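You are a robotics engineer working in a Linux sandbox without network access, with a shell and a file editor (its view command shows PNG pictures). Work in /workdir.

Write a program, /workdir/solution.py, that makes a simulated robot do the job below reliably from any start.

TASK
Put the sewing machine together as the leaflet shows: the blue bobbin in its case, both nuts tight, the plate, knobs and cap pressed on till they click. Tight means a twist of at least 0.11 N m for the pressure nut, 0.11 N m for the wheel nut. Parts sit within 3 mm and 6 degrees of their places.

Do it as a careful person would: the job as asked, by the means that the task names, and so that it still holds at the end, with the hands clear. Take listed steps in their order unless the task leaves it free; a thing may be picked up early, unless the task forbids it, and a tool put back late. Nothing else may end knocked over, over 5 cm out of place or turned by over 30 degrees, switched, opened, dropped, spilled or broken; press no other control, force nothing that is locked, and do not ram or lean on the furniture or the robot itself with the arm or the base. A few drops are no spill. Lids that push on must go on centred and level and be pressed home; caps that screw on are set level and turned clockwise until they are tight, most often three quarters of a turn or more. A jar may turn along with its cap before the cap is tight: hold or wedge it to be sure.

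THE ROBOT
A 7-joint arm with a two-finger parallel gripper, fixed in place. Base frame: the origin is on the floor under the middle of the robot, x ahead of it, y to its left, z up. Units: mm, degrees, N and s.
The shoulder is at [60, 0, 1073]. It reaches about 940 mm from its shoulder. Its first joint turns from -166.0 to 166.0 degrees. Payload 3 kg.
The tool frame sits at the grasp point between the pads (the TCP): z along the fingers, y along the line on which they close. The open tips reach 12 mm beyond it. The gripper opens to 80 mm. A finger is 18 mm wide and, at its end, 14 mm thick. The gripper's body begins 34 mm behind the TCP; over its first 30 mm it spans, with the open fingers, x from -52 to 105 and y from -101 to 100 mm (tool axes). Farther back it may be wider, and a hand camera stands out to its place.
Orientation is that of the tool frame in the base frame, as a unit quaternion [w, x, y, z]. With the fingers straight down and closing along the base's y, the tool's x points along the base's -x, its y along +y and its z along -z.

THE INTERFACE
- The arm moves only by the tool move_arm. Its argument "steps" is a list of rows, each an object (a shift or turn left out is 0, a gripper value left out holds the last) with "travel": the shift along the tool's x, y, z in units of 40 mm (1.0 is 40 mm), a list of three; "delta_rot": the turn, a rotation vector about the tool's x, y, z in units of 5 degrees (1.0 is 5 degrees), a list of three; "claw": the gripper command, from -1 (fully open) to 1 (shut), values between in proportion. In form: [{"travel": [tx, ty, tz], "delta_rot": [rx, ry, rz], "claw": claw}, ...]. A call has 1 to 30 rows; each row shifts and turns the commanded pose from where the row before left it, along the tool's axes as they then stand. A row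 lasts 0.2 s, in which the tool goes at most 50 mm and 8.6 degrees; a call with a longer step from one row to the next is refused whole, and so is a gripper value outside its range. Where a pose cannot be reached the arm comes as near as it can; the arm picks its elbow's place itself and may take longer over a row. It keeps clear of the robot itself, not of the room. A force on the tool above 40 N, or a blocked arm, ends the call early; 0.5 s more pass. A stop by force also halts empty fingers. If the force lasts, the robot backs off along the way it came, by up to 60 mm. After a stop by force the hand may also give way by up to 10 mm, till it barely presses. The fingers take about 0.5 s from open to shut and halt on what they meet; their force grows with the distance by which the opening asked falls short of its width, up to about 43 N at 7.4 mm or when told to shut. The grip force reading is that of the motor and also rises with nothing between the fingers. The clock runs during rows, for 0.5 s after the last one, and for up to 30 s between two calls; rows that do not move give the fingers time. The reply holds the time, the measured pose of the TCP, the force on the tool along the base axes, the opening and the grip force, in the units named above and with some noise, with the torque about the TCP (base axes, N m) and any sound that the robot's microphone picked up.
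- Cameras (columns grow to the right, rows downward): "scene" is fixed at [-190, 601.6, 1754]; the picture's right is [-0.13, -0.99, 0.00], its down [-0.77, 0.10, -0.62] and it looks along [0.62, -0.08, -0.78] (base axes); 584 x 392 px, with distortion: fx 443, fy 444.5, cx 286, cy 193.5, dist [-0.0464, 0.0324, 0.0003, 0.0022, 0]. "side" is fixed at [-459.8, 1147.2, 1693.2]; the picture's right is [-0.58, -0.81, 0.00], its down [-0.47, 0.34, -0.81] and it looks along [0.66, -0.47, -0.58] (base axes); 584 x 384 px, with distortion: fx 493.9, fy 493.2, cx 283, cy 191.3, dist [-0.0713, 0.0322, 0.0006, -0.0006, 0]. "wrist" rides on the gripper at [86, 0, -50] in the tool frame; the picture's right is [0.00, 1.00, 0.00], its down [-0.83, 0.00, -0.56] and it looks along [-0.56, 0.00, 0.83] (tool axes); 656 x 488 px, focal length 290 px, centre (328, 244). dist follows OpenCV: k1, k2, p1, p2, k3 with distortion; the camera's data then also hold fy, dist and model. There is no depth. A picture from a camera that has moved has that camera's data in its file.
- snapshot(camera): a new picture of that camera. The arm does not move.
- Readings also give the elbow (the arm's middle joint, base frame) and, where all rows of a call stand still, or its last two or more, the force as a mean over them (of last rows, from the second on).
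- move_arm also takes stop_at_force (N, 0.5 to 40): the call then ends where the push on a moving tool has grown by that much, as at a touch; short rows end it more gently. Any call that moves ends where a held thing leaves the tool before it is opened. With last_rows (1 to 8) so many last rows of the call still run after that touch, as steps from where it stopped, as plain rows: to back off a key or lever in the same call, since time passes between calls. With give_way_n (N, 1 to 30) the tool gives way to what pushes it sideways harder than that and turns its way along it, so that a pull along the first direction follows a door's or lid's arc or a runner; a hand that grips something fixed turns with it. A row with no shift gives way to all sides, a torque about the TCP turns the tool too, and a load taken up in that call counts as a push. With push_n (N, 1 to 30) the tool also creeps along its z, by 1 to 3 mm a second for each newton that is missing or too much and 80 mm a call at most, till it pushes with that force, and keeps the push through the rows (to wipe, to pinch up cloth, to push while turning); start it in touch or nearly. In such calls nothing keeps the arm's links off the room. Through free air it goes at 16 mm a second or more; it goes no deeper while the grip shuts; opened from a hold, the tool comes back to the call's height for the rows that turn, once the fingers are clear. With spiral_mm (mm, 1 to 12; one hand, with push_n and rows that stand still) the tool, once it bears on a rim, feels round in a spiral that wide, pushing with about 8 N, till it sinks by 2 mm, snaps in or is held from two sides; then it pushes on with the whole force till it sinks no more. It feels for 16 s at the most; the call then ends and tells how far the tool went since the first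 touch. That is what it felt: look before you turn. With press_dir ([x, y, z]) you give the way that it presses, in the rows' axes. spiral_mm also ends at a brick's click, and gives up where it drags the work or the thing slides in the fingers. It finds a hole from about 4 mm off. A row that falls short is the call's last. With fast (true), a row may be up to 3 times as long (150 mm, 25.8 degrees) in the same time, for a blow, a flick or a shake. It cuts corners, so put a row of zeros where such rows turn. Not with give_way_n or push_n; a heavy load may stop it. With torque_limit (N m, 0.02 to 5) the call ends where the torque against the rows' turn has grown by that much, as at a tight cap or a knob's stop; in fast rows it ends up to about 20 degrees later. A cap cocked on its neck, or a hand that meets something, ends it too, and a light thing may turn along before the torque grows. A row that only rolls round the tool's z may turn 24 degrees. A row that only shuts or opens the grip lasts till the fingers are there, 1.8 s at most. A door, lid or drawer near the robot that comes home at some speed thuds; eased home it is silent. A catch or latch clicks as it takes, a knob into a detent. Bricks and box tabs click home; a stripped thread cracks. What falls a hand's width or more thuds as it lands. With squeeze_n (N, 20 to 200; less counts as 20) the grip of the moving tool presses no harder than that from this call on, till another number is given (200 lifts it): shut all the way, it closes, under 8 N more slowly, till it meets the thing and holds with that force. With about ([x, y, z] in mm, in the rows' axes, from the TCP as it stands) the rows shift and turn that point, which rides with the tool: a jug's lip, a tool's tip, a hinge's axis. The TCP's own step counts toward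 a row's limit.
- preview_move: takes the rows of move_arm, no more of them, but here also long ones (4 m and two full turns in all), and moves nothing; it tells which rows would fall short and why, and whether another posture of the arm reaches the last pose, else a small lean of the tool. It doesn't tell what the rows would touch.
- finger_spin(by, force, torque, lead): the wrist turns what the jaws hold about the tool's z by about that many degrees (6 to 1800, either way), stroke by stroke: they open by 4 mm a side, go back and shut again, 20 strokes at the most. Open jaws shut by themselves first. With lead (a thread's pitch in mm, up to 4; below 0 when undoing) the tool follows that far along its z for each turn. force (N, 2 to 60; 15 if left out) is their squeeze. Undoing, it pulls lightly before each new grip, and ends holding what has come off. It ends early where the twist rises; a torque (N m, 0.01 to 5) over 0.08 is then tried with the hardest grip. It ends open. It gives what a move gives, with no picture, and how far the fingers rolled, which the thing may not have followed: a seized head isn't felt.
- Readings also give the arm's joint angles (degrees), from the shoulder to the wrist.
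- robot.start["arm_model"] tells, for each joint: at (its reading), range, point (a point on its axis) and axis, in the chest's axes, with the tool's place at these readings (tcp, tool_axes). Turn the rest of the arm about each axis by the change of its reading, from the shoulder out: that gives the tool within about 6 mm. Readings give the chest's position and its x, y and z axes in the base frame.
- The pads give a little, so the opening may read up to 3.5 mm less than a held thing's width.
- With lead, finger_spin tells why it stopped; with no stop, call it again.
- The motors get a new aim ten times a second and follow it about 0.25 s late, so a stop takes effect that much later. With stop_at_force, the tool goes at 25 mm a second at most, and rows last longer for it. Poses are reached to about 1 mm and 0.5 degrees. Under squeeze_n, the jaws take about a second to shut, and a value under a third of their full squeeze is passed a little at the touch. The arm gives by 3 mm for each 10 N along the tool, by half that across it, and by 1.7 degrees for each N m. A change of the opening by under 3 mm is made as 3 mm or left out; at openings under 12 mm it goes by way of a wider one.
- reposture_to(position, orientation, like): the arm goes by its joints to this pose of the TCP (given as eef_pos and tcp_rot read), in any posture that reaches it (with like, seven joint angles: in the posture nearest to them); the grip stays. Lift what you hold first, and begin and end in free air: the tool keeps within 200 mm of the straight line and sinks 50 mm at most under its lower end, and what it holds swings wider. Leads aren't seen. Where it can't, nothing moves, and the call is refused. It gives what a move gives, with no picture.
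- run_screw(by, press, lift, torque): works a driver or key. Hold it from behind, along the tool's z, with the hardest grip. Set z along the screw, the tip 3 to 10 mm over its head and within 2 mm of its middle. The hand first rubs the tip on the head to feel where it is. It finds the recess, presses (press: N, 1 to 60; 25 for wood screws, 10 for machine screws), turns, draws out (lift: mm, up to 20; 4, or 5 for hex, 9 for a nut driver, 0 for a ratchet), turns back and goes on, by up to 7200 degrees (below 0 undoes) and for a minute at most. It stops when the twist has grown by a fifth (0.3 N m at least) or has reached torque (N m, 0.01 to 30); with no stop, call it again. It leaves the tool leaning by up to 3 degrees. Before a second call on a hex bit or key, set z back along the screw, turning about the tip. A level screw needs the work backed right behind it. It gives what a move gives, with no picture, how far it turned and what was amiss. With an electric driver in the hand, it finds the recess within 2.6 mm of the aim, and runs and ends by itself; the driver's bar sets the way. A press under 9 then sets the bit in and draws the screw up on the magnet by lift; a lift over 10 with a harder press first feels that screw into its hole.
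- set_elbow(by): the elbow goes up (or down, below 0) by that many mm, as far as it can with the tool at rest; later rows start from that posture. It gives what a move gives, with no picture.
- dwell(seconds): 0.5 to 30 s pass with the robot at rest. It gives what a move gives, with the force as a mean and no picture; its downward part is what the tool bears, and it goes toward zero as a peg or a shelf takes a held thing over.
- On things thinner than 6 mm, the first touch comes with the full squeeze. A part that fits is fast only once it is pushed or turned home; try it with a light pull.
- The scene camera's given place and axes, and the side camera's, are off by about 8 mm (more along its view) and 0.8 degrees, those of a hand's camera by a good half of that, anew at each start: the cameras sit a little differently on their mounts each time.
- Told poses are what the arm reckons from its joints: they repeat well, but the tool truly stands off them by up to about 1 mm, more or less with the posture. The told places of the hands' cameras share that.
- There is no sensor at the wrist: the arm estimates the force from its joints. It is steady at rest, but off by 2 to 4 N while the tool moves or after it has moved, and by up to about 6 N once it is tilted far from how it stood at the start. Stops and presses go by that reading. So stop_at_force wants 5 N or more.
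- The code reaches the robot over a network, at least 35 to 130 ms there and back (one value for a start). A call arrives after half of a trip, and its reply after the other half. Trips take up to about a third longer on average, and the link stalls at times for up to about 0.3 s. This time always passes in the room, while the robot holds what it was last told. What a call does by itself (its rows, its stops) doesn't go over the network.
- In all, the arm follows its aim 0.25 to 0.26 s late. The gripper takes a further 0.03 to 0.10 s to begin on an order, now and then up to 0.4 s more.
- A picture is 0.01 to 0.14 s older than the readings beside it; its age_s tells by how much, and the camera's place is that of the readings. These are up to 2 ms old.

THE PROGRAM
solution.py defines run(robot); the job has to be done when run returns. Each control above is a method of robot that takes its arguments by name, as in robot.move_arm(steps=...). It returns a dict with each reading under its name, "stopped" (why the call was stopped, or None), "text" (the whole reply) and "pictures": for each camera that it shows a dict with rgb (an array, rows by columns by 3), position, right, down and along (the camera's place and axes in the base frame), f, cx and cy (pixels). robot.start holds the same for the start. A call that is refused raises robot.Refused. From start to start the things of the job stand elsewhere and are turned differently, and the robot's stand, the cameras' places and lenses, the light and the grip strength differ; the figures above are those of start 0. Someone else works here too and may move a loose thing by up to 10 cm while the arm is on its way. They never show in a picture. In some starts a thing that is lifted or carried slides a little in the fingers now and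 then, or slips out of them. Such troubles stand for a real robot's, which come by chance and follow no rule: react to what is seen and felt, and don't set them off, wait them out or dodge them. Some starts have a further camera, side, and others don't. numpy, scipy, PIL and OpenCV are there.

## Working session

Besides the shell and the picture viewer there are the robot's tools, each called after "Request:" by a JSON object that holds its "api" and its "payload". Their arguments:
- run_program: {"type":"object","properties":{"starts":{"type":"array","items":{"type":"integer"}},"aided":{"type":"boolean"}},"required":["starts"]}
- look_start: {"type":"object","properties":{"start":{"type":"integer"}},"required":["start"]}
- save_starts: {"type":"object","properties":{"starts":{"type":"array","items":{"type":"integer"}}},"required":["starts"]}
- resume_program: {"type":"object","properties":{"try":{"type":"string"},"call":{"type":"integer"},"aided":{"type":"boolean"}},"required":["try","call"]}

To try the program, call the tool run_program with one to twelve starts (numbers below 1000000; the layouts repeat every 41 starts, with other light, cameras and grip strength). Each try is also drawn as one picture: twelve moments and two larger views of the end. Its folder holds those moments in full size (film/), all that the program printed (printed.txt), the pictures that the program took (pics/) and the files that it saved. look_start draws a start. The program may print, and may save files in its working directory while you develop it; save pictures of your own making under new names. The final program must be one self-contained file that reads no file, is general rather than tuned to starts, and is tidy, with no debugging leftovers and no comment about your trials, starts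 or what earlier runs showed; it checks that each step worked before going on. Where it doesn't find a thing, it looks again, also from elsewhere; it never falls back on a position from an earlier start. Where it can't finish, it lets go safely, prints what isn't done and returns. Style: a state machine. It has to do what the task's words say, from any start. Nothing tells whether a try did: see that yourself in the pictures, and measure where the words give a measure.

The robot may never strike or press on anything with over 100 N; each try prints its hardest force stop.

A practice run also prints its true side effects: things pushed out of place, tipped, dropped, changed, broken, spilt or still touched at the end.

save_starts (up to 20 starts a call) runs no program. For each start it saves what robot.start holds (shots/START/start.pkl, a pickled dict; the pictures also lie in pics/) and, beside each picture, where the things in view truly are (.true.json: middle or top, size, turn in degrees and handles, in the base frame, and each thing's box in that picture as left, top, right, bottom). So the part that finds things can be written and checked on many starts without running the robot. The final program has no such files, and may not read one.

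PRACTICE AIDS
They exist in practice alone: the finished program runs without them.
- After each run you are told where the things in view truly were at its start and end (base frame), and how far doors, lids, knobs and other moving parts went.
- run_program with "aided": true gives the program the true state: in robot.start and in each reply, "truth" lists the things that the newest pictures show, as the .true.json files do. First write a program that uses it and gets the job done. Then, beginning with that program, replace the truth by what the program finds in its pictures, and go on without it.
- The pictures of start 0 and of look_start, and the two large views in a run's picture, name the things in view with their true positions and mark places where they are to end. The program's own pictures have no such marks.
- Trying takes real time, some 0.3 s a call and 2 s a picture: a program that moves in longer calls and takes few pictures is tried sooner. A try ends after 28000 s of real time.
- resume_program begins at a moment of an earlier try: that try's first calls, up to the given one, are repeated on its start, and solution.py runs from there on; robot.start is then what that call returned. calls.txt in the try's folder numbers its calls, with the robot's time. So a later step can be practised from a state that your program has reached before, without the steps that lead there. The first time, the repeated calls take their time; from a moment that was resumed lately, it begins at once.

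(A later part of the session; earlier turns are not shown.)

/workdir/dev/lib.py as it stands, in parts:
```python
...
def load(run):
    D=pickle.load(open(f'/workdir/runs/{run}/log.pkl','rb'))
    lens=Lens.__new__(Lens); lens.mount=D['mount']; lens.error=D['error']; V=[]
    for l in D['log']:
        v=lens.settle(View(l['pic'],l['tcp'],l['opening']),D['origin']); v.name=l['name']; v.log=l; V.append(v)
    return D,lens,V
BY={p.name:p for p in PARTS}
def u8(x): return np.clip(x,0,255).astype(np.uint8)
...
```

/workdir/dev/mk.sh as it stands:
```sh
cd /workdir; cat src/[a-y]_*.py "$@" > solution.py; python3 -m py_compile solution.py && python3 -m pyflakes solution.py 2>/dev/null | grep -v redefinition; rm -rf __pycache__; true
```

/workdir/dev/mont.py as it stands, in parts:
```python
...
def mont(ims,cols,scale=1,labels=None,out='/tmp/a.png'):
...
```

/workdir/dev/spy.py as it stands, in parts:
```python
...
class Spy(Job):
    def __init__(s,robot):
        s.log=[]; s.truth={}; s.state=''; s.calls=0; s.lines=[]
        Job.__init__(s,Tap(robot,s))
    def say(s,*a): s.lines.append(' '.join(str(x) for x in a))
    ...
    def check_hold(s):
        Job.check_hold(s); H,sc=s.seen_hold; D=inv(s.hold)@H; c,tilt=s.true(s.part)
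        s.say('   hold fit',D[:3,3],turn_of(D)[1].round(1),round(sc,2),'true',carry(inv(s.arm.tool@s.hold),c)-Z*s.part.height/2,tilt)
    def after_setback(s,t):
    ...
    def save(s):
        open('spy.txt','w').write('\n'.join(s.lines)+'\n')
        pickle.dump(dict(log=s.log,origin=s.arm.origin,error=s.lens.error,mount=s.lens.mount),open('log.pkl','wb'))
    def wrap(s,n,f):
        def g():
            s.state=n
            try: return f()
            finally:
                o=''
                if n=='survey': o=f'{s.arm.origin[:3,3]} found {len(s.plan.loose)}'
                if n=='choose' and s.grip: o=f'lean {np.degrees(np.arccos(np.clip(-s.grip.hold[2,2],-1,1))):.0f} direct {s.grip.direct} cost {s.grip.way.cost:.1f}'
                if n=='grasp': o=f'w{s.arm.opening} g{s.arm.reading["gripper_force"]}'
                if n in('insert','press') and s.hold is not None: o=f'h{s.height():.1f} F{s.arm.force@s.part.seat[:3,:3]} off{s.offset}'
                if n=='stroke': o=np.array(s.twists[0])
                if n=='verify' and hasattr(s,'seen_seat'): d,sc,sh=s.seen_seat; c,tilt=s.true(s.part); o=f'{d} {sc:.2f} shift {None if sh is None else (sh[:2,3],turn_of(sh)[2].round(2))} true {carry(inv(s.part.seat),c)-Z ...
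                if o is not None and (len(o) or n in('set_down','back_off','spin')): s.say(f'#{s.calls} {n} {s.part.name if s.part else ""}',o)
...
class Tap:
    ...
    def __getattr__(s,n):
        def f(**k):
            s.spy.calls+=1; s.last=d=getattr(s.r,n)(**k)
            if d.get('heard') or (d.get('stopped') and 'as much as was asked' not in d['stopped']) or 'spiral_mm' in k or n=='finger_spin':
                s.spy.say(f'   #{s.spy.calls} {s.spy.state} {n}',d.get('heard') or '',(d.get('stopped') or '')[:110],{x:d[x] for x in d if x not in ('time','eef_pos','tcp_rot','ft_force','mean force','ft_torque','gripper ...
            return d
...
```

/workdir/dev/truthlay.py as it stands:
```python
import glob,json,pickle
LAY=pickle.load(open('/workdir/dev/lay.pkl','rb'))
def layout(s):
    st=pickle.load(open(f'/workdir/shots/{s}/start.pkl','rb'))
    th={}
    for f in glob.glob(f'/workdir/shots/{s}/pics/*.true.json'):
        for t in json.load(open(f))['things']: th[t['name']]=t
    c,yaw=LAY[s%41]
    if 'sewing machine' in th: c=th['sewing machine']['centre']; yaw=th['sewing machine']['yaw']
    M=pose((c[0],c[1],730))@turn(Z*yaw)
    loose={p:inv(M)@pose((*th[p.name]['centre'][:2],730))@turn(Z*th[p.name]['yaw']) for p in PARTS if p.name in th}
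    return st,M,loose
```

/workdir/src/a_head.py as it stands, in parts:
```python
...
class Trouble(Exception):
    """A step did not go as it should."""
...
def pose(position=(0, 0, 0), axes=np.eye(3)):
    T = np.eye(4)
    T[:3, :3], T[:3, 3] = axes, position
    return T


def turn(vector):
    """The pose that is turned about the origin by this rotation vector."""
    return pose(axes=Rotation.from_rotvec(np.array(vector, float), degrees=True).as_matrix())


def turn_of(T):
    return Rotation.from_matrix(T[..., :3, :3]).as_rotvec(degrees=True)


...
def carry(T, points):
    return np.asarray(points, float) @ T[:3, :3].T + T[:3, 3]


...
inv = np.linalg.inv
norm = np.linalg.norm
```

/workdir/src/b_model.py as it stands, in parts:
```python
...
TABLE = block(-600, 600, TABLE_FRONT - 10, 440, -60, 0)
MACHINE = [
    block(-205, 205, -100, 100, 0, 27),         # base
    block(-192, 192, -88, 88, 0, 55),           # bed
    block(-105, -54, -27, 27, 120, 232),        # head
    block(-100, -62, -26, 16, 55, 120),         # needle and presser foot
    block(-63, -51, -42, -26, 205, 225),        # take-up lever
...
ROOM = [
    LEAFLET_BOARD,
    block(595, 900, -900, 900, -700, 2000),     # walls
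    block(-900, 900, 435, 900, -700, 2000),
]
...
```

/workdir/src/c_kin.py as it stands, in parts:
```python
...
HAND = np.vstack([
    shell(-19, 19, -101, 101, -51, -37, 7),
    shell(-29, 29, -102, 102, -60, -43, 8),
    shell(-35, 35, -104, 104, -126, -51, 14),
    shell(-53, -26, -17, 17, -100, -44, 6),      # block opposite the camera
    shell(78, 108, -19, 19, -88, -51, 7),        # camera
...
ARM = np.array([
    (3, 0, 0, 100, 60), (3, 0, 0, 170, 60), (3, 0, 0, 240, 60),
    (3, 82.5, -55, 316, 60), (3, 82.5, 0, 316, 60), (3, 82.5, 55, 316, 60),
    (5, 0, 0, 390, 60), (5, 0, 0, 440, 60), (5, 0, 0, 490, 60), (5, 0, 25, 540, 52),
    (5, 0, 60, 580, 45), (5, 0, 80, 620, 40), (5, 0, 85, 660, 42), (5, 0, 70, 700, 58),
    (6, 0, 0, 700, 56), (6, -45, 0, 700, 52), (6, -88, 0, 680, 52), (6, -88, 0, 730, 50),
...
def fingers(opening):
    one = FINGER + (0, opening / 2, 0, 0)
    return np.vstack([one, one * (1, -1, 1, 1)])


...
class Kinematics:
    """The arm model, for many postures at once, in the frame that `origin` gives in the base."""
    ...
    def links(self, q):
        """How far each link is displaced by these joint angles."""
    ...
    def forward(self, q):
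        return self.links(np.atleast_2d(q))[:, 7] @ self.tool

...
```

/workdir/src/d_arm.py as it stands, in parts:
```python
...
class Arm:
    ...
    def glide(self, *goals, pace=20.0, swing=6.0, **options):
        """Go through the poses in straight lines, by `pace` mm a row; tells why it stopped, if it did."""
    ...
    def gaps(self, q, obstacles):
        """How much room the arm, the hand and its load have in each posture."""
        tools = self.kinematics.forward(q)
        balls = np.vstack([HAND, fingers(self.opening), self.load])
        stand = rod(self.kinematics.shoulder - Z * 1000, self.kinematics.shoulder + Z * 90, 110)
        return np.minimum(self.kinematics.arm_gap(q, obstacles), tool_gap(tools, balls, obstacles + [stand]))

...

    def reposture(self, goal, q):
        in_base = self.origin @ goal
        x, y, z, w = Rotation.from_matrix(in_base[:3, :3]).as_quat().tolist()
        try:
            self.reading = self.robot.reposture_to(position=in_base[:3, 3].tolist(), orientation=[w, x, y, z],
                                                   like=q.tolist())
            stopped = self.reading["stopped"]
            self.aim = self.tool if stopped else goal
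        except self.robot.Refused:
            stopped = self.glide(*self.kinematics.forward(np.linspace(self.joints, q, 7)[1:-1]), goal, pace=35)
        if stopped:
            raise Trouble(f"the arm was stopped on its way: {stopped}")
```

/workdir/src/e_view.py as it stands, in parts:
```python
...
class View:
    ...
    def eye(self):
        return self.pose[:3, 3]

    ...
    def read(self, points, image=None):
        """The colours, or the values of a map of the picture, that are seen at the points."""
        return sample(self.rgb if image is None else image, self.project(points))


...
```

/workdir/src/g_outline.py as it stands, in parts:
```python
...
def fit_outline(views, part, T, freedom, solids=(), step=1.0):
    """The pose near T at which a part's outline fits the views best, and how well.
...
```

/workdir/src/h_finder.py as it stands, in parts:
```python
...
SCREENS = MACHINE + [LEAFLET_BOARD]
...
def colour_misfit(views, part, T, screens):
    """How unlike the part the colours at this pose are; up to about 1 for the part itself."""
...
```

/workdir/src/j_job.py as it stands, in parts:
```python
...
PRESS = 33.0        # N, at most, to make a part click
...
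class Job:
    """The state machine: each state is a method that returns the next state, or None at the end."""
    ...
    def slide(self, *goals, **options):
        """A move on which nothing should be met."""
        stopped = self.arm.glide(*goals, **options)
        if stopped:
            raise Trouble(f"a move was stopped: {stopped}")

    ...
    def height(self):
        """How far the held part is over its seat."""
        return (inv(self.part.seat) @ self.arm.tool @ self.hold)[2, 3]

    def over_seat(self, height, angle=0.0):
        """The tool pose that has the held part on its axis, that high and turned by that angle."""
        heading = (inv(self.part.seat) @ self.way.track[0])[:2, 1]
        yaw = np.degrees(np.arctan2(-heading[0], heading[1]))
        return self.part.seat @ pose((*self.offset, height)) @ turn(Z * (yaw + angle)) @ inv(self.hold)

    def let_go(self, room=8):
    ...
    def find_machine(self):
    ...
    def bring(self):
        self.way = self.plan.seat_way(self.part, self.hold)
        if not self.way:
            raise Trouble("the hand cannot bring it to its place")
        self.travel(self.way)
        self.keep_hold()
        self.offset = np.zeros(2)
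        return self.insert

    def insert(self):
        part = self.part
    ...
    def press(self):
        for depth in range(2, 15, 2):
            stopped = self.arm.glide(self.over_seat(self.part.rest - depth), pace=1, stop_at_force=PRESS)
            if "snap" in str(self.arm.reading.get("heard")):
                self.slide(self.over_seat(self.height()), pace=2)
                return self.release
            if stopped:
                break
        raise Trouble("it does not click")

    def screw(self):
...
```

```bash
cd /workdir; python3 - <<'E'
import re
p='src/j_job.py'; s=open(p).read()
s=s.replace('''        heading = (inv(self.part.seat) @ self.way.track[0])[:2, 1]
        yaw = np.degrees(np.arctan2(-heading[0], heading[1]))
        return self.part.seat @ pose((*self.offset, height)) @ turn(Z * (yaw + angle)) @ inv(self.hold)
''','''        return self.part.seat @ pose((*self.offset, height)) @ turn(Z * (self.yaw + angle)) @ inv(self.hold)
''')
s=s.replace('''        self.offset = np.zeros(2)
        return self.insert
''','''        self.offset = np.zeros(2)
        self.yaw = turn_of(inv(self.part.seat) @ self.way.track[0] @ self.hold)[2]
        return self.insert
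''')
s=s.replace('''        for depth in range(2, 15, 2):
            stopped = self.arm.glide(self.over_seat(self.part.rest - depth), pace=1, stop_at_force=PRESS)
            if "snap" in str(self.arm.reading.get("heard")):
                self.slide(self.over_seat(self.height()), pace=2)
                return self.release
            if stopped:
                break
        raise Trouble("it does not click")
''','''        self.arm.glide(self.over_seat(-12), pace=1, stop_at_force=PRESS)
        if "snap" in str(self.arm.reading.get("heard")):
            self.slide(self.over_seat(self.height()), pace=2)
            return self.release
        raise Trouble("it does not click")
''')
open(p,'w').write(s)
p='src/d_arm.py'; s=open(p).read()
a=s.index('    def reposture(self')
s=s[:a]+'''    def reposture(self, goal, q, splits=2):
        in_base = self.origin @ goal
        x, y, z, w = Rotation.from_matrix(in_base[:3, :3]).as_quat().tolist()
        try:
            self.reading = self.robot.reposture_to(position=in_base[:3, 3].tolist(), orientation=[w, x, y, z],
                                                   like=q.tolist())
        except self.robot.Refused:
            if not splits:
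                raise
            halfway = (self.joints + q) / 2
            self.reposture(self.kinematics.forward(halfway)[0], halfway, splits - 1)
            return self.reposture(goal, q, splits - 1)
        stopped = self.reading["stopped"]
        self.aim = self.tool if stopped else goal
        if stopped:
            raise Trouble(f"the arm was stopped on its way: {stopped}")
'''
open(p,'w').write(s)
p='dev/spy.py'; s=open(p).read()
s=s.replace('''            s.spy.calls+=1; s.last=d=getattr(s.r,n)(**k)
''','''            t0=s.spy.arm.reading['time']
            try: s.last=d=getattr(s.r,n)(**k)
            except s.Refused as e:
                s.spy.say('   REFUSED',n,s.spy.state,str(e)[:200],s.spy.arm.joints,np.round(k.get('like',0))); raise
            s.spy.calls+=1
            s.spy.trace.append((s.spy.calls,s.spy.state,s.spy.part.name if s.spy.part else '',n,{x:k[x] for x in k if x!='steps'},len(k.get('steps',())),{x:d[x] for x in d if x not in('pictures','truth','text')}))
            if 'left the tool' in str(d.get('stopped')): s.spy.say('   SLIP',s.spy.part.name,'carried %.1f..%.1f s'%(t0-s.spy.t_lift,d['time']-s.spy.t_lift),'at',carry(inv(s.spy.arm.origin),d['eef_pos']).round())
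''')
s=s.replace("s.lines=[]","s.lines=[]; s.trace=[]; s.t_lift=0")
s=s.replace("            s.state=n\n","            s.state=n\n            if n=='lift': s.t_lift=s.arm.reading['time']\n")
s=s.replace("dict(log=s.log,","dict(log=s.log,trace=s.trace,")
s=s.replace("""{x:d[x] for x in d if x not in ('time','eef_pos',""","""{x:d[x] for x in d if x not in ('stops so far','time','eef_pos',""")
s=s.replace("round(sc,2),'true'","round(sc,2),'t%.0f'%(s.arm.reading['time']-s.t_lift),'true'")
open(p,'w').write(s)
E
sh dev/mk.sh dev/spy.py
```

```text
(no output)
```

Request:
{"api": "run_program", "payload": {"starts": [24,12,29,3], "aided": true}}

```text
start 24: the program ran to its end; ended at 126 s after 119 calls; force stops 0; side effects: none; picture: runs/018_start24/film.png
truly, at the start (base frame, mm): bobbin case middle [119.0, 477.0, 738.0], turned -115.0 degrees; wound bobbin middle [275.0, 317.0, 736.0], turned 88.0 degrees; presser spring middle [296.0, 188.0, 740.0], turned 79.0 degrees; hand wheel middle [553.0, 122.0, 748.0], turned -140.0 degrees; thread reel middle [409.0, 96.0, 752.0], turned 155.0 degrees; empty bobbin middle [201.0, 654.0, 736.0], turned -79.0 degrees; cover plate middle [121.0, 624.0, 738.0], turned -159.0 degrees; pressure nut middle [320.0, 235.0, 737.0], turned 108.0 degrees; tension knob middle [257.0, 251.0, 740.0], turned -166.0 degrees; stitch knob middle [678.0, 308.0, 741.0], turned 118.0 degrees; wheel nut middle [569.0, -7.0, 738.0], turned 54.0 degrees; reel cap middle [675.0, 189.0, 737.0], turned -156.0 degrees; sewing machine middle [403.0, 410.0, 872.0], turned -45.0 degrees
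truly, at the end (base frame, mm): bobbin case middle [119.0, 477.0, 738.0], turned -115.0 degrees; wound bobbin middle [275.0, 317.0, 736.0], turned 88.0 degrees; presser spring middle [296.0, 188.0, 740.0], turned 79.0 degrees; hand wheel middle [553.0, 122.0, 748.0], turned -140.0 degrees; thread reel middle [409.0, 96.0, 752.0], turned 155.0 degrees; empty bobbin middle [201.0, 654.0, 736.0], turned -79.0 degrees; cover plate middle [121.0, 624.0, 738.0], turned -159.0 degrees; pressure nut middle [320.0, 235.0, 737.0], turned 108.0 degrees; tension knob middle [257.0, 251.0, 740.0], turned -166.0 degrees; stitch knob middle [678.0, 308.0, 741.0], turned 118.0 degrees; wheel nut middle [569.0, -7.0, 738.0], turned 54.0 degrees; reel cap middle [675.0, 189.0, 737.0], turned -156.0 degrees; sewing machine middle [403.0, 410.0, 872.0], turned -45.0 degrees
machine: it found no way there; nothing moved
machine: it found no way there; nothing moved
machine: it found no way there; nothing moved
machine: it found no way there; nothing moved
machine: it found no way there; nothing moved
machine: it found no way there; nothing moved
machine: it found no way there; nothing moved
machine: it found no way there; nothing moved
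Not done: bobbin case, wound bobbin, cover plate, presser spring, pressure nut, stitch knob, tension knob, hand wheel, wheel nut, empty bobbin, thread reel, reel cap

start 12: the program ran to its end; ended at 111 s after 112 calls; force stops 0; side effects: none; picture: runs/018_start12/film.png
truly, at the start (base frame, mm): bobbin case middle [205.0, 461.0, 738.0], turned -66.0 degrees; wound bobbin middle [281.0, 728.0, 736.0], turned 52.0 degrees; presser spring middle [27.0, 628.0, 740.0], turned -97.0 degrees; hand wheel middle [617.0, 240.0, 748.0], turned -89.0 degrees; thread reel middle [473.0, 146.0, 752.0], turned 48.0 degrees; empty bobbin middle [145.0, 647.0, 736.0], turned -1.0 degrees; cover plate middle [186.0, 715.0, 738.0], turned -167.0 degrees; pressure nut middle [74.0, 529.0, 737.0], turned 35.0 degrees; tension knob middle [190.0, 391.0, 740.0], turned 103.0 degrees; stitch knob middle [590.0, 62.0, 741.0], turned -167.0 degrees; wheel nut middle [525.0, 179.0, 738.0], turned 52.0 degrees; reel cap middle [360.0, 326.0, 737.0], turned 115.0 degrees
truly, at the end (base frame, mm): bobbin case middle [205.0, 461.0, 738.0], turned -66.0 degrees; wound bobbin middle [281.0, 728.0, 736.0], turned 52.0 degrees; presser spring middle [27.0, 628.0, 740.0], turned -97.0 degrees; hand wheel middle [617.0, 240.0, 748.0], turned -89.0 degrees; thread reel middle [473.0, 146.0, 752.0], turned 48.0 degrees; empty bobbin middle [145.0, 647.0, 736.0], turned -1.0 degrees; cover plate middle [186.0, 715.0, 738.0], turned -167.0 degrees; pressure nut middle [74.0, 529.0, 737.0], turned 35.0 degrees; tension knob middle [190.0, 391.0, 740.0], turned 103.0 degrees; stitch knob middle [590.0, 62.0, 741.0], turned -167.0 degrees; wheel nut middle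 [525.0, 179.0, 738.0], turned 52.0 degrees; reel cap middle [360.0, 326.0, 737.0], turned 115.0 degrees; sewing machine middle [403.0, 481.0, 872.0], turned -45.0 degrees
machine: it found no way there; nothing moved
machine: it found no way there; nothing moved
machine: it found no way there; nothing moved
machine: it found no way there; nothing moved
machine: it found no way there; nothing moved
machine: it found no way there; nothing moved
machine: it found no way there; nothing moved
machine: it found no way there; nothing moved
Not done: bobbin case, wound bobbin, cover plate, presser spring, pressure nut, stitch knob, tension knob, hand wheel, wheel nut, empty bobbin, thread reel, reel cap

start 29: the program ran to its end; ended at 119 s after 104 calls; force stops 0; side effects: none; picture: runs/018_start29/film.png
truly, at the start (base frame, mm): bobbin case middle [111.0, 360.0, 738.0], turned -5.0 degrees; wound bobbin middle [43.0, 579.0, 736.0], turned 116.0 degrees; presser spring middle [17.0, 494.0, 740.0], turned 130.0 degrees; hand wheel middle [698.0, 269.0, 748.0], turned 89.0 degrees; thread reel middle [304.0, 189.0, 752.0], turned 18.0 degrees; empty bobbin middle [185.0, 579.0, 736.0], turned -3.0 degrees; cover plate middle [147.0, 722.0, 738.0], turned -73.0 degrees; pressure nut middle [124.0, 432.0, 737.0], turned -156.0 degrees; tension knob middle [230.0, 372.0, 740.0], turned -144.0 degrees; stitch knob middle [441.0, 73.0, 741.0], turned -133.0 degrees; wheel nut middle [464.0, 153.0, 738.0], turned 49.0 degrees; reel cap middle [626.0, 91.0, 737.0], turned -171.0 degrees; sewing machine middle [403.0, 410.0, 872.0], turned -45.0 degrees
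truly, at the end (base frame, mm): bobbin case middle [111.0, 360.0, 738.0], turned -5.0 degrees; wound bobbin middle [43.0, 579.0, 736.0], turned 116.0 degrees; presser spring middle [17.0, 494.0, 740.0], turned 130.0 degrees; hand wheel middle [698.0, 269.0, 748.0], turned 89.0 degrees; thread reel middle [304.0, 189.0, 752.0], turned 18.0 degrees; empty bobbin middle [185.0, 579.0, 736.0], turned -3.0 degrees; cover plate middle [147.0, 722.0, 738.0], turned -73.0 degrees; pressure nut middle [124.0, 432.0, 737.0], turned -156.0 degrees; tension knob middle [230.0, 372.0, 740.0], turned -144.0 degrees; stitch knob middle [441.0, 73.0, 741.0], turned -133.0 degrees; wheel nut middle [464.0, 153.0, 738.0], turned 49.0 degrees; reel cap middle [626.0, 91.0, 737.0], turned -171.0 degrees; sewing machine middle [403.0, 410.0, 872.0], turned -45.0 degrees
machine: it found no way there; nothing moved
machine: it found no way there; nothing moved
machine: it found no way there; nothing moved
machine: it found no way there; nothing moved
machine: it found no way there; nothing moved
machine: it found no way there; nothing moved
machine: it found no way there; nothing moved
machine: it found no way there; nothing moved
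Not done: bobbin case, wound bobbin, cover plate, presser spring, pressure nut, stitch knob, tension knob, hand wheel, wheel nut, empty bobbin, thread reel, reel cap

start 3: the program ran to its end; ended at 145 s after 106 calls; force stops 0; side effects: none; picture: runs/018_start3/film.png
truly, at the start (base frame, mm): bobbin case middle [244.0, 542.0, 738.0], turned 1.0 degrees; wound bobbin middle [252.0, 834.0, 736.0], turned -106.0 degrees; presser spring middle [365.0, 404.0, 740.0], turned -1.0 degrees; hand wheel middle [746.0, 434.0, 748.0], turned 172.0 degrees; thread reel middle [132.0, 601.0, 752.0], turned -80.0 degrees; empty bobbin middle [190.0, 568.0, 736.0], turned 99.0 degrees; cover plate middle [89.0, 780.0, 738.0], turned -163.0 degrees; pressure nut middle [210.0, 773.0, 737.0], turned -165.0 degrees; tension knob middle [518.0, 364.0, 740.0], turned -97.0 degrees; stitch knob middle [290.0, 477.0, 741.0], turned 7.0 degrees; wheel nut middle [498.0, 253.0, 738.0], turned 147.0 degrees; reel cap middle [426.0, 397.0, 737.0], turned 86.0 degrees
truly, at the end (base frame, mm): bobbin case middle [286.0, 721.0, 773.0], turned -59.0 degrees; wound bobbin middle [286.0, 824.0, 736.0], turned -133.0 degrees; presser spring middle [365.0, 404.0, 740.0], turned -1.0 degrees; hand wheel middle [746.0, 434.0, 748.0], turned 172.0 degrees; thread reel middle [132.0, 601.0, 752.0], turned -80.0 degrees; empty bobbin middle [190.0, 568.0, 736.0], turned 99.0 degrees; cover plate middle [89.0, 780.0, 738.0], turned -163.0 degrees; pressure nut middle [210.0, 773.0, 737.0], turned -165.0 degrees; tension knob middle [518.0, 364.0, 740.0], turned -97.0 degrees; stitch knob middle [290.0, 477.0, 741.0], turned 7.0 degrees; wheel nut middle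 [498.0, 253.0, 738.0], turned 147.0 degrees; reel cap middle [426.0, 397.0, 737.0], turned 86.0 degrees; sewing machine middle [403.0, 622.0, 872.0], turned -45.0 degrees; leaflet middle [354.0, 1041.0, 863.0], turned -31.0 degrees
bobbin case: in place
wound bobbin: it is not in the fingers
wound bobbin: it is no longer where it was
wound bobbin: it is not in the fingers
wound bobbin: the hand cannot get at it
wound bobbin: the hand cannot get at it
wound bobbin: the hand cannot get at it
wound bobbin: the hand cannot get at it
wound bobbin: the hand cannot get at it
Not done: wound bobbin, cover plate, presser spring, pressure nut, stitch knob, tension knob, hand wheel, wheel nut, empty bobbin, thread reel, reel cap
```

```bash
cd /workdir; cut -c1-220 runs/018_start24/spy.txt | head -8; cut -c1-220 runs/018_start29/spy.txt | head -6;  cut -c1-220 runs/018_start3/spy.txt | head -40; python3 - <<'E'
import pickle
D=pickle.load(open('/workdir/runs/018_start24/log.pkl','rb'))
for t in D['trace'][:22]: print(t[0],t[1],t[3],t[6].get('time'),t[6].get('joint angles'),t[6].get('eef_pos'))
E
```

```text
   REFUSED reposture_to survey it found no way there; nothing moved [ 36.8 -41.5  45.1 158.7 -78.   26.1  20.7] [  25.  -56.   68.  170. -135.   12.   -1.]
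   REFUSED reposture_to survey it found no way there; nothing moved [  32.4  -47.    55.3  164.6 -106.5   21.2    8.7] [  25.  -56.   68.  170. -135.   12.   -1.]
   REFUSED reposture_to survey it found no way there; nothing moved [  30.3  -49.6   59.7  167.8 -119.6   18.5    0.7] [  25.  -56.   68.  170. -135.   12.   -1.]
#11 survey  [404.47 409.22 736.42] found 0
   TROUBLE it found no way there; nothing moved 14.1
#11 back_off  
   REFUSED reposture_to survey it found no way there; nothing moved [ 37.6 -41.2  44.3 158.7 -78.8  26.6  21.1] [  25.  -56.   68.  170. -136.   12.   -1.]
   REFUSED reposture_to survey it found no way there; nothing moved [  32.7  -47.    54.7  164.5 -107.2   21.1    9.1] [  25.  -56.   68.  170. -136.   12.   -1.]
   REFUSED reposture_to survey it found no way there; nothing moved [ 37.9 -43.7  44.6 158.9 -79.7  25.   22.8] [  26.  -59.   68.  170. -138.    9.    2.]
   REFUSED reposture_to survey it found no way there; nothing moved [  33.6  -49.4   54.7  164.9 -108.3   19.4   10.8] [  26.  -59.   68.  170. -138.    9.    2.]
   REFUSED reposture_to survey it found no way there; nothing moved [  33.6  -49.4   54.7  164.9 -108.3   19.4   10.8] [  30.  -54.   61.  167. -123.   14.    7.]
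#10 survey  [402.48 406.81 743.14] found 0
   TROUBLE it found no way there; nothing moved 13.2
#10 back_off  
#28 survey  [404.08 621.2  730.25] found 12
#28 choose bobbin case lean 10 direct True cost 0.2
#37 grasp bobbin case w32.9 g31.9
   hold fit [ 0.25  0.16 -0.54] -1.1 0.38 t11 true [-0.22  0.16 -0.92] 0
#47 insert bobbin case h11.3 F[-1.63 -0.64 -1.5 ] off[0. 0.]
#58 verify bobbin case [ 0.46  0.06 -0.13] 0.49 shift (array([-0.1 ,  0.01]), np.float64(0.01)) true [-0.07 -0.9  -0.05] 0
#58 choose wound bobbin lean 30 direct False cost 1.7
#70 grasp wound bobbin w0.0 g25.1
   TROUBLE it is not in the fingers 100.8
#71 back_off wound bobbin 
   !moved wound bobbin [-258.   43.    6.] -> [-247.   49.    6.] tilt 0 in search
#76 choose wound bobbin lean 30 direct False cost 2.7
   TROUBLE it is no longer where it was 117.2
#83 back_off wound bobbin 
#88 choose wound bobbin lean 30 direct False cost 2.8
#100 grasp wound bobbin w0.0 g25.3
   TROUBLE it is not in the fingers 138.5
#101 back_off wound bobbin 
   !moved wound bobbin [-247.   49.    6.] -> [-227.   60.    6.] tilt 0 in search
   TROUBLE the hand cannot get at it 145.1
#106 back_off wound bobbin 
   TROUBLE the hand cannot get at it 145.1
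#106 back_off wound bobbin 
   TROUBLE the hand cannot get at it 145.1
#106 back_off wound bobbin 
   TROUBLE the hand cannot get at it 145.1
#106 back_off wound bobbin 
   TROUBLE the hand cannot get at it 145.1
1 survey reposture_to 2.4 [57.1, 5.5, -11.0, 92.0, 2.7, 107.4, 4.1] [395.0, 366.7, 1187.8]
2 survey move_arm 3.2 [57.1, 5.5, -11.0, 91.9, 2.6, 107.4, 4.2] [394.9, 366.8, 1187.8]
3 survey snapshot None None None
4 survey reposture_to 4.9 [59.9, -3.5, -6.8, 113.9, 19.2, 80.7, 34.7] [311.4, 438.8, 1126.3]
5 survey reposture_to 6.4 [60.9, -12.6, -1.0, 136.2, 36.6, 53.7, 64.8] [245.5, 455.7, 1072.3]
6 survey move_arm 7.2 [60.9, -12.6, -1.0, 136.1, 36.5, 53.8, 64.7] [245.5, 455.6, 1072.2]
7 survey snapshot None None None
8 survey reposture_to 9.3 [48.0, -27.3, 22.7, 147.4, -20.2, 39.6, 42.1] [245.3, 420.3, 1098.4]
9 survey reposture_to 11.5 [36.8, -41.5, 45.1, 158.7, -78.0, 26.1, 20.7] [187.6, 419.2, 1089.4]
10 survey reposture_to 12.9 [32.4, -47.0, 55.3, 164.6, -106.5, 21.2, 8.7] [172.6, 389.2, 1032.9]
11 survey reposture_to 14.1 [30.3, -49.6, 59.7, 167.8, -119.6, 18.5, 0.7] [178.4, 360.9, 1001.1]
12 survey reposture_to 16.0 [36.4, -31.4, 39.1, 142.4, -78.6, 48.0, 2.1] [267.9, 448.9, 1207.6]
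13 survey reposture_to 17.7 [42.3, -13.1, 18.5, 117.3, -38.1, 77.6, 3.1] [393.9, 378.7, 1215.1]
14 survey reposture_to 19.4 [48.2, 5.2, -1.6, 92.3, 2.1, 107.0, 4.7] [395.3, 366.7, 1187.8]
15 survey move_arm 20.1 [48.1, 5.2, -1.5, 92.2, 2.1, 107.0, 4.7] [395.5, 366.6, 1187.7]
16 survey snapshot None None None
17 survey reposture_to 21.8 [50.9, -3.7, 2.3, 114.1, 19.3, 80.5, 34.5] [310.4, 439.0, 1126.5]
18 survey reposture_to 23.3 [61.3, -12.6, -1.5, 136.1, 36.4, 53.9, 64.7] [245.0, 455.5, 1072.9]
19 survey move_arm 24.1 [61.3, -12.7, -1.5, 136.2, 36.3, 53.8, 64.7] [245.2, 455.3, 1072.9]
20 survey snapshot None None None
21 survey reposture_to 26.2 [49.3, -27.3, 21.4, 147.6, -21.0, 39.6, 42.8] [245.2, 419.4, 1098.8]
22 survey reposture_to 28.4 [37.6, -41.2, 44.3, 158.7, -78.8, 26.6, 21.1] [187.9, 419.2, 1090.9]
```

```bash
cd /workdir; cat > dev/t8.py <<'E'
exec(open('/workdir/dev/lib.py').read())
st=pickle.load(open('/workdir/shots/24/start.pkl','rb'))
K=Kinematics(st,np.eye(4)); print(K.low,K.high,K.shoulder)
def info(q):
    q=np.array([q],float); L=K.links(q)[0]; T=K.forward(q)[0]
    P=np.array([carry(L[int(a[0])],b) for a,b in zip(ARM,K.balls)])
    B=np.vstack([HAND,fingers(80)]); H=carry(T,B[:,:3])
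    d=norm(H[:,None]-P[None],axis=2)-B[:,3:4]-ARM[:,4]
    sh=(norm(H-K.shoulder,axis=1)-B[:,3]).min()
    ax=(norm((H-K.shoulder)[:,:2],axis=1)-B[:,3]).min()
    w=(norm(P[10:]-K.shoulder,axis=1)-ARM[10:,4]).min()
    print(q[0],'tcp',T[:3,3].round(),'z',T[:3,2].round(2),'hand-up %.0f hand-fore %.0f hand-sh %.0f hand-axis %.0f wrist-sh %.0f'%(d[:,:6].min(),d[:,6:14].min(),sh,ax,w))
for q in ([25,-56,68,170,-135,12,-1],[30,-54,61,167,-123,14,7],[26,-59,68,170,-138,9,2],[30.3,-49.6,59.7,167.8,-119.6,18.5,0.7],[33.6,-49.4,54.7,164.9,-108.3,19.4,10.8],[27.6,-53,64,169,-127,15,0],[80.14,8.35,1.47,155.57,4.1,25.93,-172.21],[109.69,21.88,-12.93,137.17,12.88,21.96,90.7],[109.32,30.31,-15.99,124.68,-0.5,20.19,55.3]): info(q)
import glob
Q=[]
for f in glob.glob('/workdir/runs/018*/log.pkl'):
    Q+=[t[6]['joint angles'] for t in pickle.load(open(f,'rb'))['trace'] if 'joint angles' in t[6]]
Q=np.array(Q); print(Q[np.argsort(Q[:,5])[:8]])
E
python3 dev/t8.py; grep REFUSED runs/018_start12/spy.txt | head -4; ls runs/018_start24/film
```

```text
[-164.  -99. -164.    6. -164.  -33. -209.] [164.  99. 164. 174. 164. 179. 119.] [  60.    0. 1073.]
[  25.  -56.   68.  170. -135.   12.   -1.] tcp [196. 320. 972.] z [ 0.73  0.6  -0.31] hand-up 237 hand-fore 44 hand-sh 209 hand-axis 201 wrist-sh 132
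[  30.  -54.   61.  167. -123.   14.    7.] tcp [ 169.  363. 1009.] z [ 0.72  0.65 -0.26] hand-up 247 hand-fore 49 hand-sh 228 hand-axis 220 wrist-sh 133
[  26.  -59.   68.  170. -138.    9.    2.] tcp [193. 316. 978.] z [ 0.73  0.61 -0.32] hand-up 231 hand-fore 46 hand-sh 203 hand-axis 197 wrist-sh 130
[  30.3  -49.6   59.7  167.8 -119.6   18.5    0.7] tcp [ 178.  361. 1001.] z [ 0.74  0.62 -0.26] hand-up 249 hand-fore 45 hand-sh 231 hand-axis 222 wrist-sh 126
[  33.6  -49.4   54.7  164.9 -108.3   19.4   10.8] tcp [ 165.  389. 1040.] z [ 0.75  0.62 -0.23] hand-up 262 hand-fore 51 hand-sh 247 hand-axis 244 wrist-sh 132
[  27.6  -53.    64.   169.  -127.    15.     0. ] tcp [185. 342. 985.] z [ 0.73  0.62 -0.29] hand-up 243 hand-fore 45 hand-sh 220 hand-axis 209 wrist-sh 127
[  80.14    8.35    1.47  155.57    4.1    25.93 -172.21] tcp [111. 361. 809.] z [-0.06 -0.16 -0.98] hand-up 347 hand-fore 49 hand-sh 365 hand-axis 319 wrist-sh 254
[109.69  21.88 -12.93 137.17  12.88  21.96  90.7 ] tcp [ 17. 494. 803.] z [-0. -0. -1.] hand-up 371 hand-fore 34 hand-sh 419 hand-axis 390 wrist-sh 341
[109.32  30.31 -15.99 124.68  -0.5   20.19  55.3 ] tcp [ 43. 579. 805.] z [ 0.13  0.11 -0.98] hand-up 403 hand-fore 46 hand-sh 497 hand-axis 470 wrist-sh 377
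[[ 81.9  32.3 -10.9  99.5 -83.8   4.4 -77.8]
 [ 81.7  32.3 -10.6  99.7 -83.3   4.5 -78.5]
 [ 81.4  32.1  -9.2  99.8 -84.    5.  -78.2]
 [ 81.2  32.1  -9.   99.8 -83.5   5.  -78.8]
 [ 80.   23.2  -7.7  96.8 -83.1   5.2 -79.7]
 [ 78.6  32.1  -6.8  99.4 -84.9   6.3 -78.2]
 [ 78.6  32.1  -6.7  99.5 -84.7   6.4 -78.4]
 [ 79.2  27.2  -7.4  96.2 -83.5   6.7 -79.7]]
   REFUSED reposture_to survey it found no way there; nothing moved [ 27.4 -33.2  53.9 148.4 -74.7  27.9  19.1] [  11.  -49.   79.  159. -130.   16.   -5.]
   REFUSED reposture_to survey it found no way there; nothing moved [ 27.4 -33.2  53.9 148.4 -74.7  27.9  19.1] [  19.  -41.   66.  154. -102.   22.    7.]
   REFUSED reposture_to survey it found no way there; nothing moved [ 24.  -36.4  59.6 151.1 -89.5  25.8  13.4] [  19.  -41.   66.  154. -102.   22.    7.]
   REFUSED reposture_to survey it found no way there; nothing moved [ 27.6 -33.1  53.7 148.3 -74.3  28.3  18.8] [  11.  -49.   79.  159. -130.   16.   -6.]
00_0s.png
01_11s.png
02_23s.png
03_35s.png
04_45s.png
05_58s.png
06_65s.png
07_77s.png
08_90s.png
09_102s.png
10_115s.png
11_126s.png
```

```bash
cd /workdir; cat > /tmp/x.py <<'E'
exec(open('/workdir/dev/lib.py').read())
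D,lens,V=load('018_start3')
ims=[]
for v in V:
    if 'wound' in v.name and v.name.split()[0] in('approach','grasp'):
        p=BY['wound bobbin']; T=v.log['loose'].get(p.name)
        t=[t for t in v.log['truth'] if t['name']==p.name]
        print(v.name,v.log['call'],None if T is None else T[:3,3],t and carry(inv(D['origin']),t[0]['centre']))
        if T is not None:
            T2,s=fit_outline([v],p,T,(7,7,0,0,0,0),SCREENS); print('  ',T2[:3,3],s,colour_misfit([v],p,T2,SCREENS))
        ims.append(u8(v.rgb))
mont(ims[:6],3)
E
python3 /tmp/x.py; cat dev/mont.py
```

```text
approach wound bobbin 65 [-257.05   42.5     0.  ] [-258.     42.98    5.75]
   [-257.52   42.83    0.  ] 0.5865857596656514 2.124201477528473
grasp wound bobbin 69 [-257.51   42.86    0.  ] [-258.     42.98    5.75]
   [-257.41   42.86    0.  ] 0.6014343862823355 1.7792984812947856
approach wound bobbin 83 [-246.84   49.84    0.  ] [-247.4    49.34    5.75]
   [-246.98   49.5     0.  ] 0.5972852133338789 2.2886147100739147
approach wound bobbin 95 [-246.64   50.14    0.  ] [-247.4    49.34    5.75]
   [-247.27   49.67    0.  ] 0.6107589365251798 2.2464191020830886
grasp wound bobbin 99 [-247.24   49.64    0.  ] [-247.4    49.34    5.75]
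   [-247.06   49.7     0.  ] 0.6772804860016339 1.232136645049357
import pickle,sys
from PIL import Image, ImageDraw
def mont(ims,cols,scale=1,labels=None,out='/tmp/a.png'):
    ims=[Image.fromarray(i) if not isinstance(i,Image.Image) else i for i in ims]
    W=int(max(i.size[0] for i in ims)*scale);H=int(max(i.size[1] for i in ims)*scale)
    M=Image.new('RGB',(W*cols,H*((len(ims)+cols-1)//cols))); D=ImageDraw.Draw(M)
    for k,i in enumerate(ims):
        M.paste(i.resize((int(i.size[0]*scale),int(i.size[1]*scale)),Image.BICUBIC),((k%cols)*W,(k//cols)*H))
        if labels: D.text(((k%cols)*W+3,(k//cols)*H+3),str(labels[k]),fill=(255,255,0))
    M.save(out)
```

View /tmp/a.png

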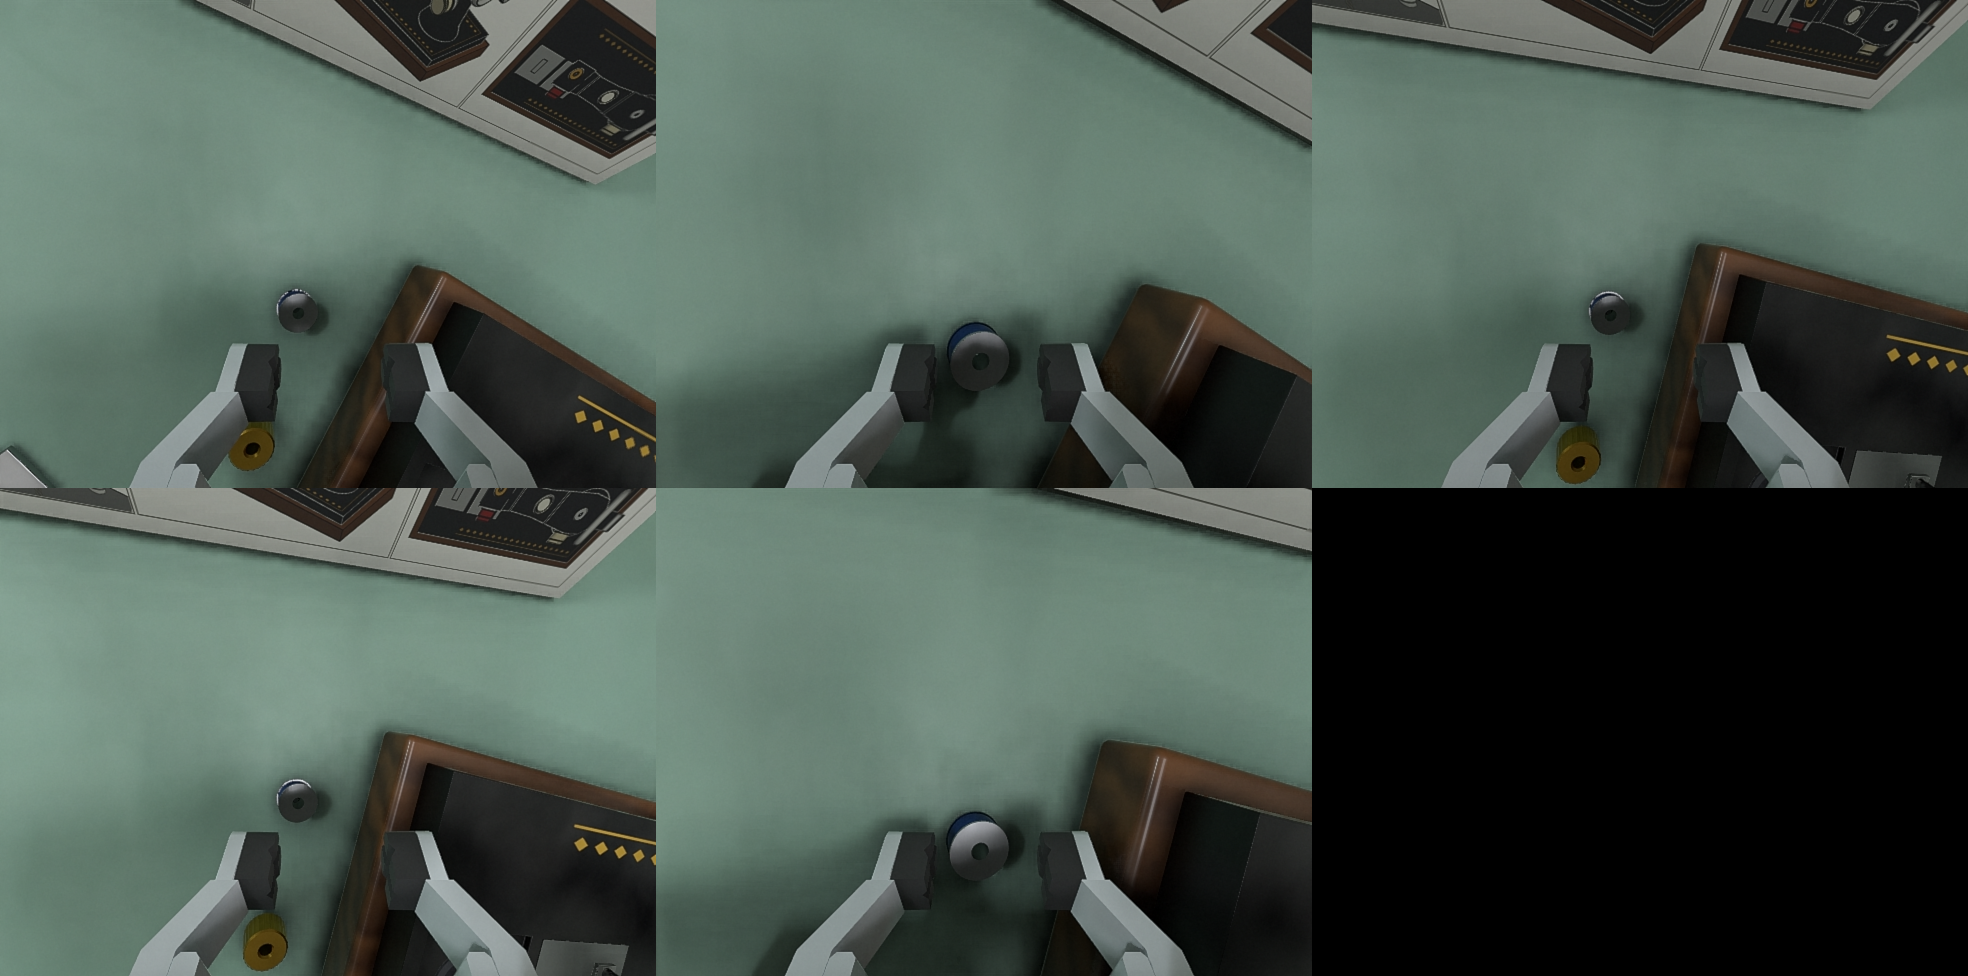

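View /workdir/runs/018_start12/film/01_10s.png

```text
The path /workdir/runs/018_start12/film/01_10s.png does not exist. Please provide a valid path.
```

```bash
cd /workdir; cat > dev/t8.py <<'E'
exec(open('/workdir/dev/lib.py').read())
import re,glob
st=pickle.load(open('/workdir/shots/24/start.pkl','rb'))
K=Kinematics(st,np.eye(4))
def info(q,tag,O):
    q=np.array([q],float); L=K.links(q)[0]; T=K.forward(q)[0]
    P=np.array([carry(L[int(a[0])],b) for a,b in zip(ARM,K.balls)])
    B=np.vstack([HAND,fingers(80)]); H=carry(T,B[:,:3])
    print(tag,q[0].round(),'tcp',T[:3,3].round(),'elbow',P[4].round(),'wrist',P[14].round(),'w7',P[17].round(),'lowest',(P[:,2]-ARM[:,4]).min().round(),'axis',(norm((P[8:]-K.shoulder)[:,:2],axis=1)-ARM[8:,4]).min().round())
for r in ('018_start24','018_start12','018_start29'):
    D=pickle.load(open(f'/workdir/runs/{r}/log.pkl','rb'))
    seen=set()
    for l in open(f'/workdir/runs/{r}/spy.txt'):
        if 'REFUSED' in l:
            a,b=[np.array(x.split(),float) for x in re.findall(r'\[([^\]]*)\]',l)]
            for tag,q in(('ok ',a),('REF',b)):
                k=(tag,*np.round(q/6))
                if k not in seen and len(seen)<7: seen.add(k); info(q,tag,D['origin'])
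E
python3 dev/t8.py; ls runs/018_start12/film
```

```text
ok  [ 37. -42.  45. 159. -78.  26.  21.] tcp [ 187.  419. 1089.] elbow [-108.  -53. 1348.] wrist [  66.  269. 1204.] w7 [  41.  339. 1149.] lowest 1081.0 axis 98.0
REF [  25.  -56.   68.  170. -135.   12.   -1.] tcp [196. 320. 972.] elbow [-194.  -34. 1275.] wrist [  49.  231. 1118.] w7 [  66.  213. 1028.] lowest 962.0 axis 95.0
ok  [  32.  -47.   55.  165. -106.   21.    9.] tcp [ 173.  389. 1033.] elbow [-144.  -49. 1323.] wrist [  50.  251. 1161.] w7 [  36.  285. 1075.] lowest 1014.0 axis 93.0
ok  [  30.  -50.   60.  168. -120.   18.    1.] tcp [ 178.  361. 1001.] elbow [-160.  -46. 1310.] wrist [  50.  239. 1140.] w7 [  48.  251. 1048.] lowest 985.0 axis 87.0
ok  [ 38. -41.  44. 159. -79.  27.  21.] tcp [ 188.  419. 1090.] elbow [-105.  -54. 1350.] wrist [  66.  268. 1205.] w7 [  42.  339. 1149.] lowest 1082.0 axis 95.0
REF [  25.  -56.   68.  170. -136.   12.   -1.] tcp [196. 320. 973.] elbow [-194.  -34. 1275.] wrist [  49.  231. 1118.] w7 [  67.  213. 1028.] lowest 962.0 axis 95.0
ok  [  33.  -47.   55.  164. -107.   21.    9.] tcp [ 173.  390. 1035.] elbow [-143.  -51. 1323.] wrist [  51.  251. 1163.] w7 [  37.  284. 1077.] lowest 1016.0 axis 93.0
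ok  [ 27. -33.  54. 148. -75.  28.  19.] tcp [ 185.  478. 1097.] elbow [ -88.   -2. 1364.] wrist [  68.  326. 1214.] w7 [  41.  399. 1162.] lowest 1093.0 axis 137.0
REF [  11.  -49.   79.  159. -130.   16.   -5.] tcp [191. 390. 960.] elbow [-179.   36. 1292.] wrist [  51.  295. 1107.] w7 [  63.  282. 1016.] lowest 950.0 axis 155.0
REF [  19.  -41.   66.  154. -102.   22.    7.] tcp [ 175.  450. 1036.] elbow [-137.   12. 1334.] wrist [  53.  312. 1165.] w7 [  37.  349. 1081.] lowest 1019.0 axis 151.0
ok  [ 24. -36.  60. 151. -90.  26.  13.] tcp [ 175.  469. 1071.] elbow [-110.    2. 1352.] wrist [  57.  320. 1191.] w7 [  33.  376. 1121.] lowest 1057.0 axis 147.0
ok  [ 28. -34.  54. 148. -75.  28.  20.] tcp [ 185.  478. 1099.] elbow [ -89.   -3. 1363.] wrist [  67.  326. 1215.] w7 [  41.  398. 1163.] lowest 1095.0 axis 137.0
ok  [ 38. -44.  45. 159. -80.  25.  23.] tcp [ 178.  421. 1101.] elbow [-114.  -62. 1342.] wrist [  59.  264. 1210.] w7 [  34.  335. 1155.] lowest 1085.0 axis 96.0
REF [  26.  -59.   68.  170. -138.    9.    2.] tcp [193. 316. 978.] elbow [-203.  -43. 1262.] wrist [  43.  229. 1122.] w7 [  64.  208. 1034.] lowest 968.0 axis 96.0
ok  [  34.  -49.   55.  165. -108.   19.   11.] tcp [ 165.  389. 1040.] elbow [-151.  -60. 1315.] wrist [  45.  247. 1166.] w7 [  32.  279. 1080.] lowest 1020.0 axis 90.0
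REF [  30.  -54.   61.  167. -123.   14.    7.] tcp [ 169.  363. 1009.] elbow [-177.  -54. 1291.] wrist [  40.  240. 1147.] w7 [  42.  248. 1055.] lowest 992.0 axis 91.0
ok  [ 38. -44.  45. 159. -80.  25.  23.] tcp [ 179.  421. 1100.] elbow [-115.  -61. 1342.] wrist [  60.  265. 1209.] w7 [  34.  335. 1153.] lowest 1085.0 axis 98.0
REF [  30.  -54.   61.  167. -124.   14.    7.] tcp [ 169.  362. 1009.] elbow [-177.  -54. 1291.] wrist [  40.  240. 1147.] w7 [  43.  247. 1055.] lowest 992.0 axis 91.0
ok  [ 38. -44.  45. 159. -81.  24.  24.] tcp [ 178.  421. 1101.] elbow [-116.  -62. 1341.] wrist [  60.  264. 1210.] w7 [  34.  333. 1153.] lowest 1085.0 axis 97.0
00_0s.png
01_11s.png
02_22s.png
03_33s.png
04_44s.png
05_55s.png
06_60s.png
07_71s.png
08_82s.png
09_94s.png
10_105s.png
11_111s.png
```

```bash
cd /workdir; cat > dev/p8.py <<'E'


import pickle
np.set_printoptions(suppress=True,precision=0,linewidth=200)
def run(robot):
    job=Job(robot); job.find_machine(); arm=job.arm; K=arm.kinematics; obs=MACHINE+ROOM+[TABLE]
    rng=np.random.default_rng(1); out=[]; n=0
    drift=np.zeros(7)
    while n<420:
        drift=0.8*drift+rng.normal(0,1,7)*(5,4,9,4,14,7,14)
        q=np.clip(arm.joints+drift,K.low+4,K.high-4); q[3]=max(q[3],28)
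        T=K.forward(q)[0]
        if arm.gaps(np.linspace(arm.joints,q,4)[1:],obs).min()<50 or T[2,2]>0.5 or norm(T[:2,3])>450 or T[2,3]>560:
            drift*=-0.3; continue
        n+=1; q0=arm.joints
        try: arm.reposture(T,q,0); out.append((1,q0,q,arm.joints,arm.reading['time']))
        except robot.Refused as e: out.append((0,q0,q,str(e),0)); drift*=-0.5
        except Trouble as e: print(e); break
    pickle.dump(out,open('out.pkl','wb')); print(sum(o[0] for o in out),len(out))
E
sh dev/mk.sh dev/p8.py
```

```text
(no output)
```

Request:
{"api": "run_program", "payload": {"starts": [12]}}

```text
start 12: the program ran to its end; ended at 541 s after 420 calls; force stops 0; side effects: none; picture: runs/019_start12/film.png
truly, at the start (base frame, mm): bobbin case middle [205.0, 461.0, 738.0], turned -66.0 degrees; wound bobbin middle [281.0, 728.0, 736.0], turned 52.0 degrees; presser spring middle [27.0, 628.0, 740.0], turned -97.0 degrees; hand wheel middle [617.0, 240.0, 748.0], turned -89.0 degrees; thread reel middle [473.0, 146.0, 752.0], turned 48.0 degrees; empty bobbin middle [145.0, 647.0, 736.0], turned -1.0 degrees; cover plate middle [186.0, 715.0, 738.0], turned -167.0 degrees; pressure nut middle [74.0, 529.0, 737.0], turned 35.0 degrees; tension knob middle [190.0, 391.0, 740.0], turned 103.0 degrees; stitch knob middle [590.0, 62.0, 741.0], turned -167.0 degrees; wheel nut middle [525.0, 179.0, 738.0], turned 52.0 degrees; reel cap middle [360.0, 326.0, 737.0], turned 115.0 degrees
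truly, at the end (base frame, mm): bobbin case middle [205.0, 461.0, 738.0], turned -66.0 degrees; wound bobbin middle [281.0, 728.0, 736.0], turned 52.0 degrees; presser spring middle [27.0, 628.0, 740.0], turned -97.0 degrees; hand wheel middle [617.0, 240.0, 748.0], turned -89.0 degrees; thread reel middle [473.0, 146.0, 752.0], turned 48.0 degrees; empty bobbin middle [145.0, 647.0, 736.0], turned -1.0 degrees; cover plate middle [186.0, 715.0, 738.0], turned -167.0 degrees; pressure nut middle [74.0, 529.0, 737.0], turned 35.0 degrees; tension knob middle [190.0, 391.0, 740.0], turned 103.0 degrees; stitch knob middle [590.0, 62.0, 741.0], turned -167.0 degrees; wheel nut middle [525.0, 179.0, 738.0], turned 52.0 degrees; reel cap middle [360.0, 326.0, 737.0], turned 115.0 degrees; sewing machine middle [403.0, 481.0, 872.0], turned -45.0 degrees
407 420
```

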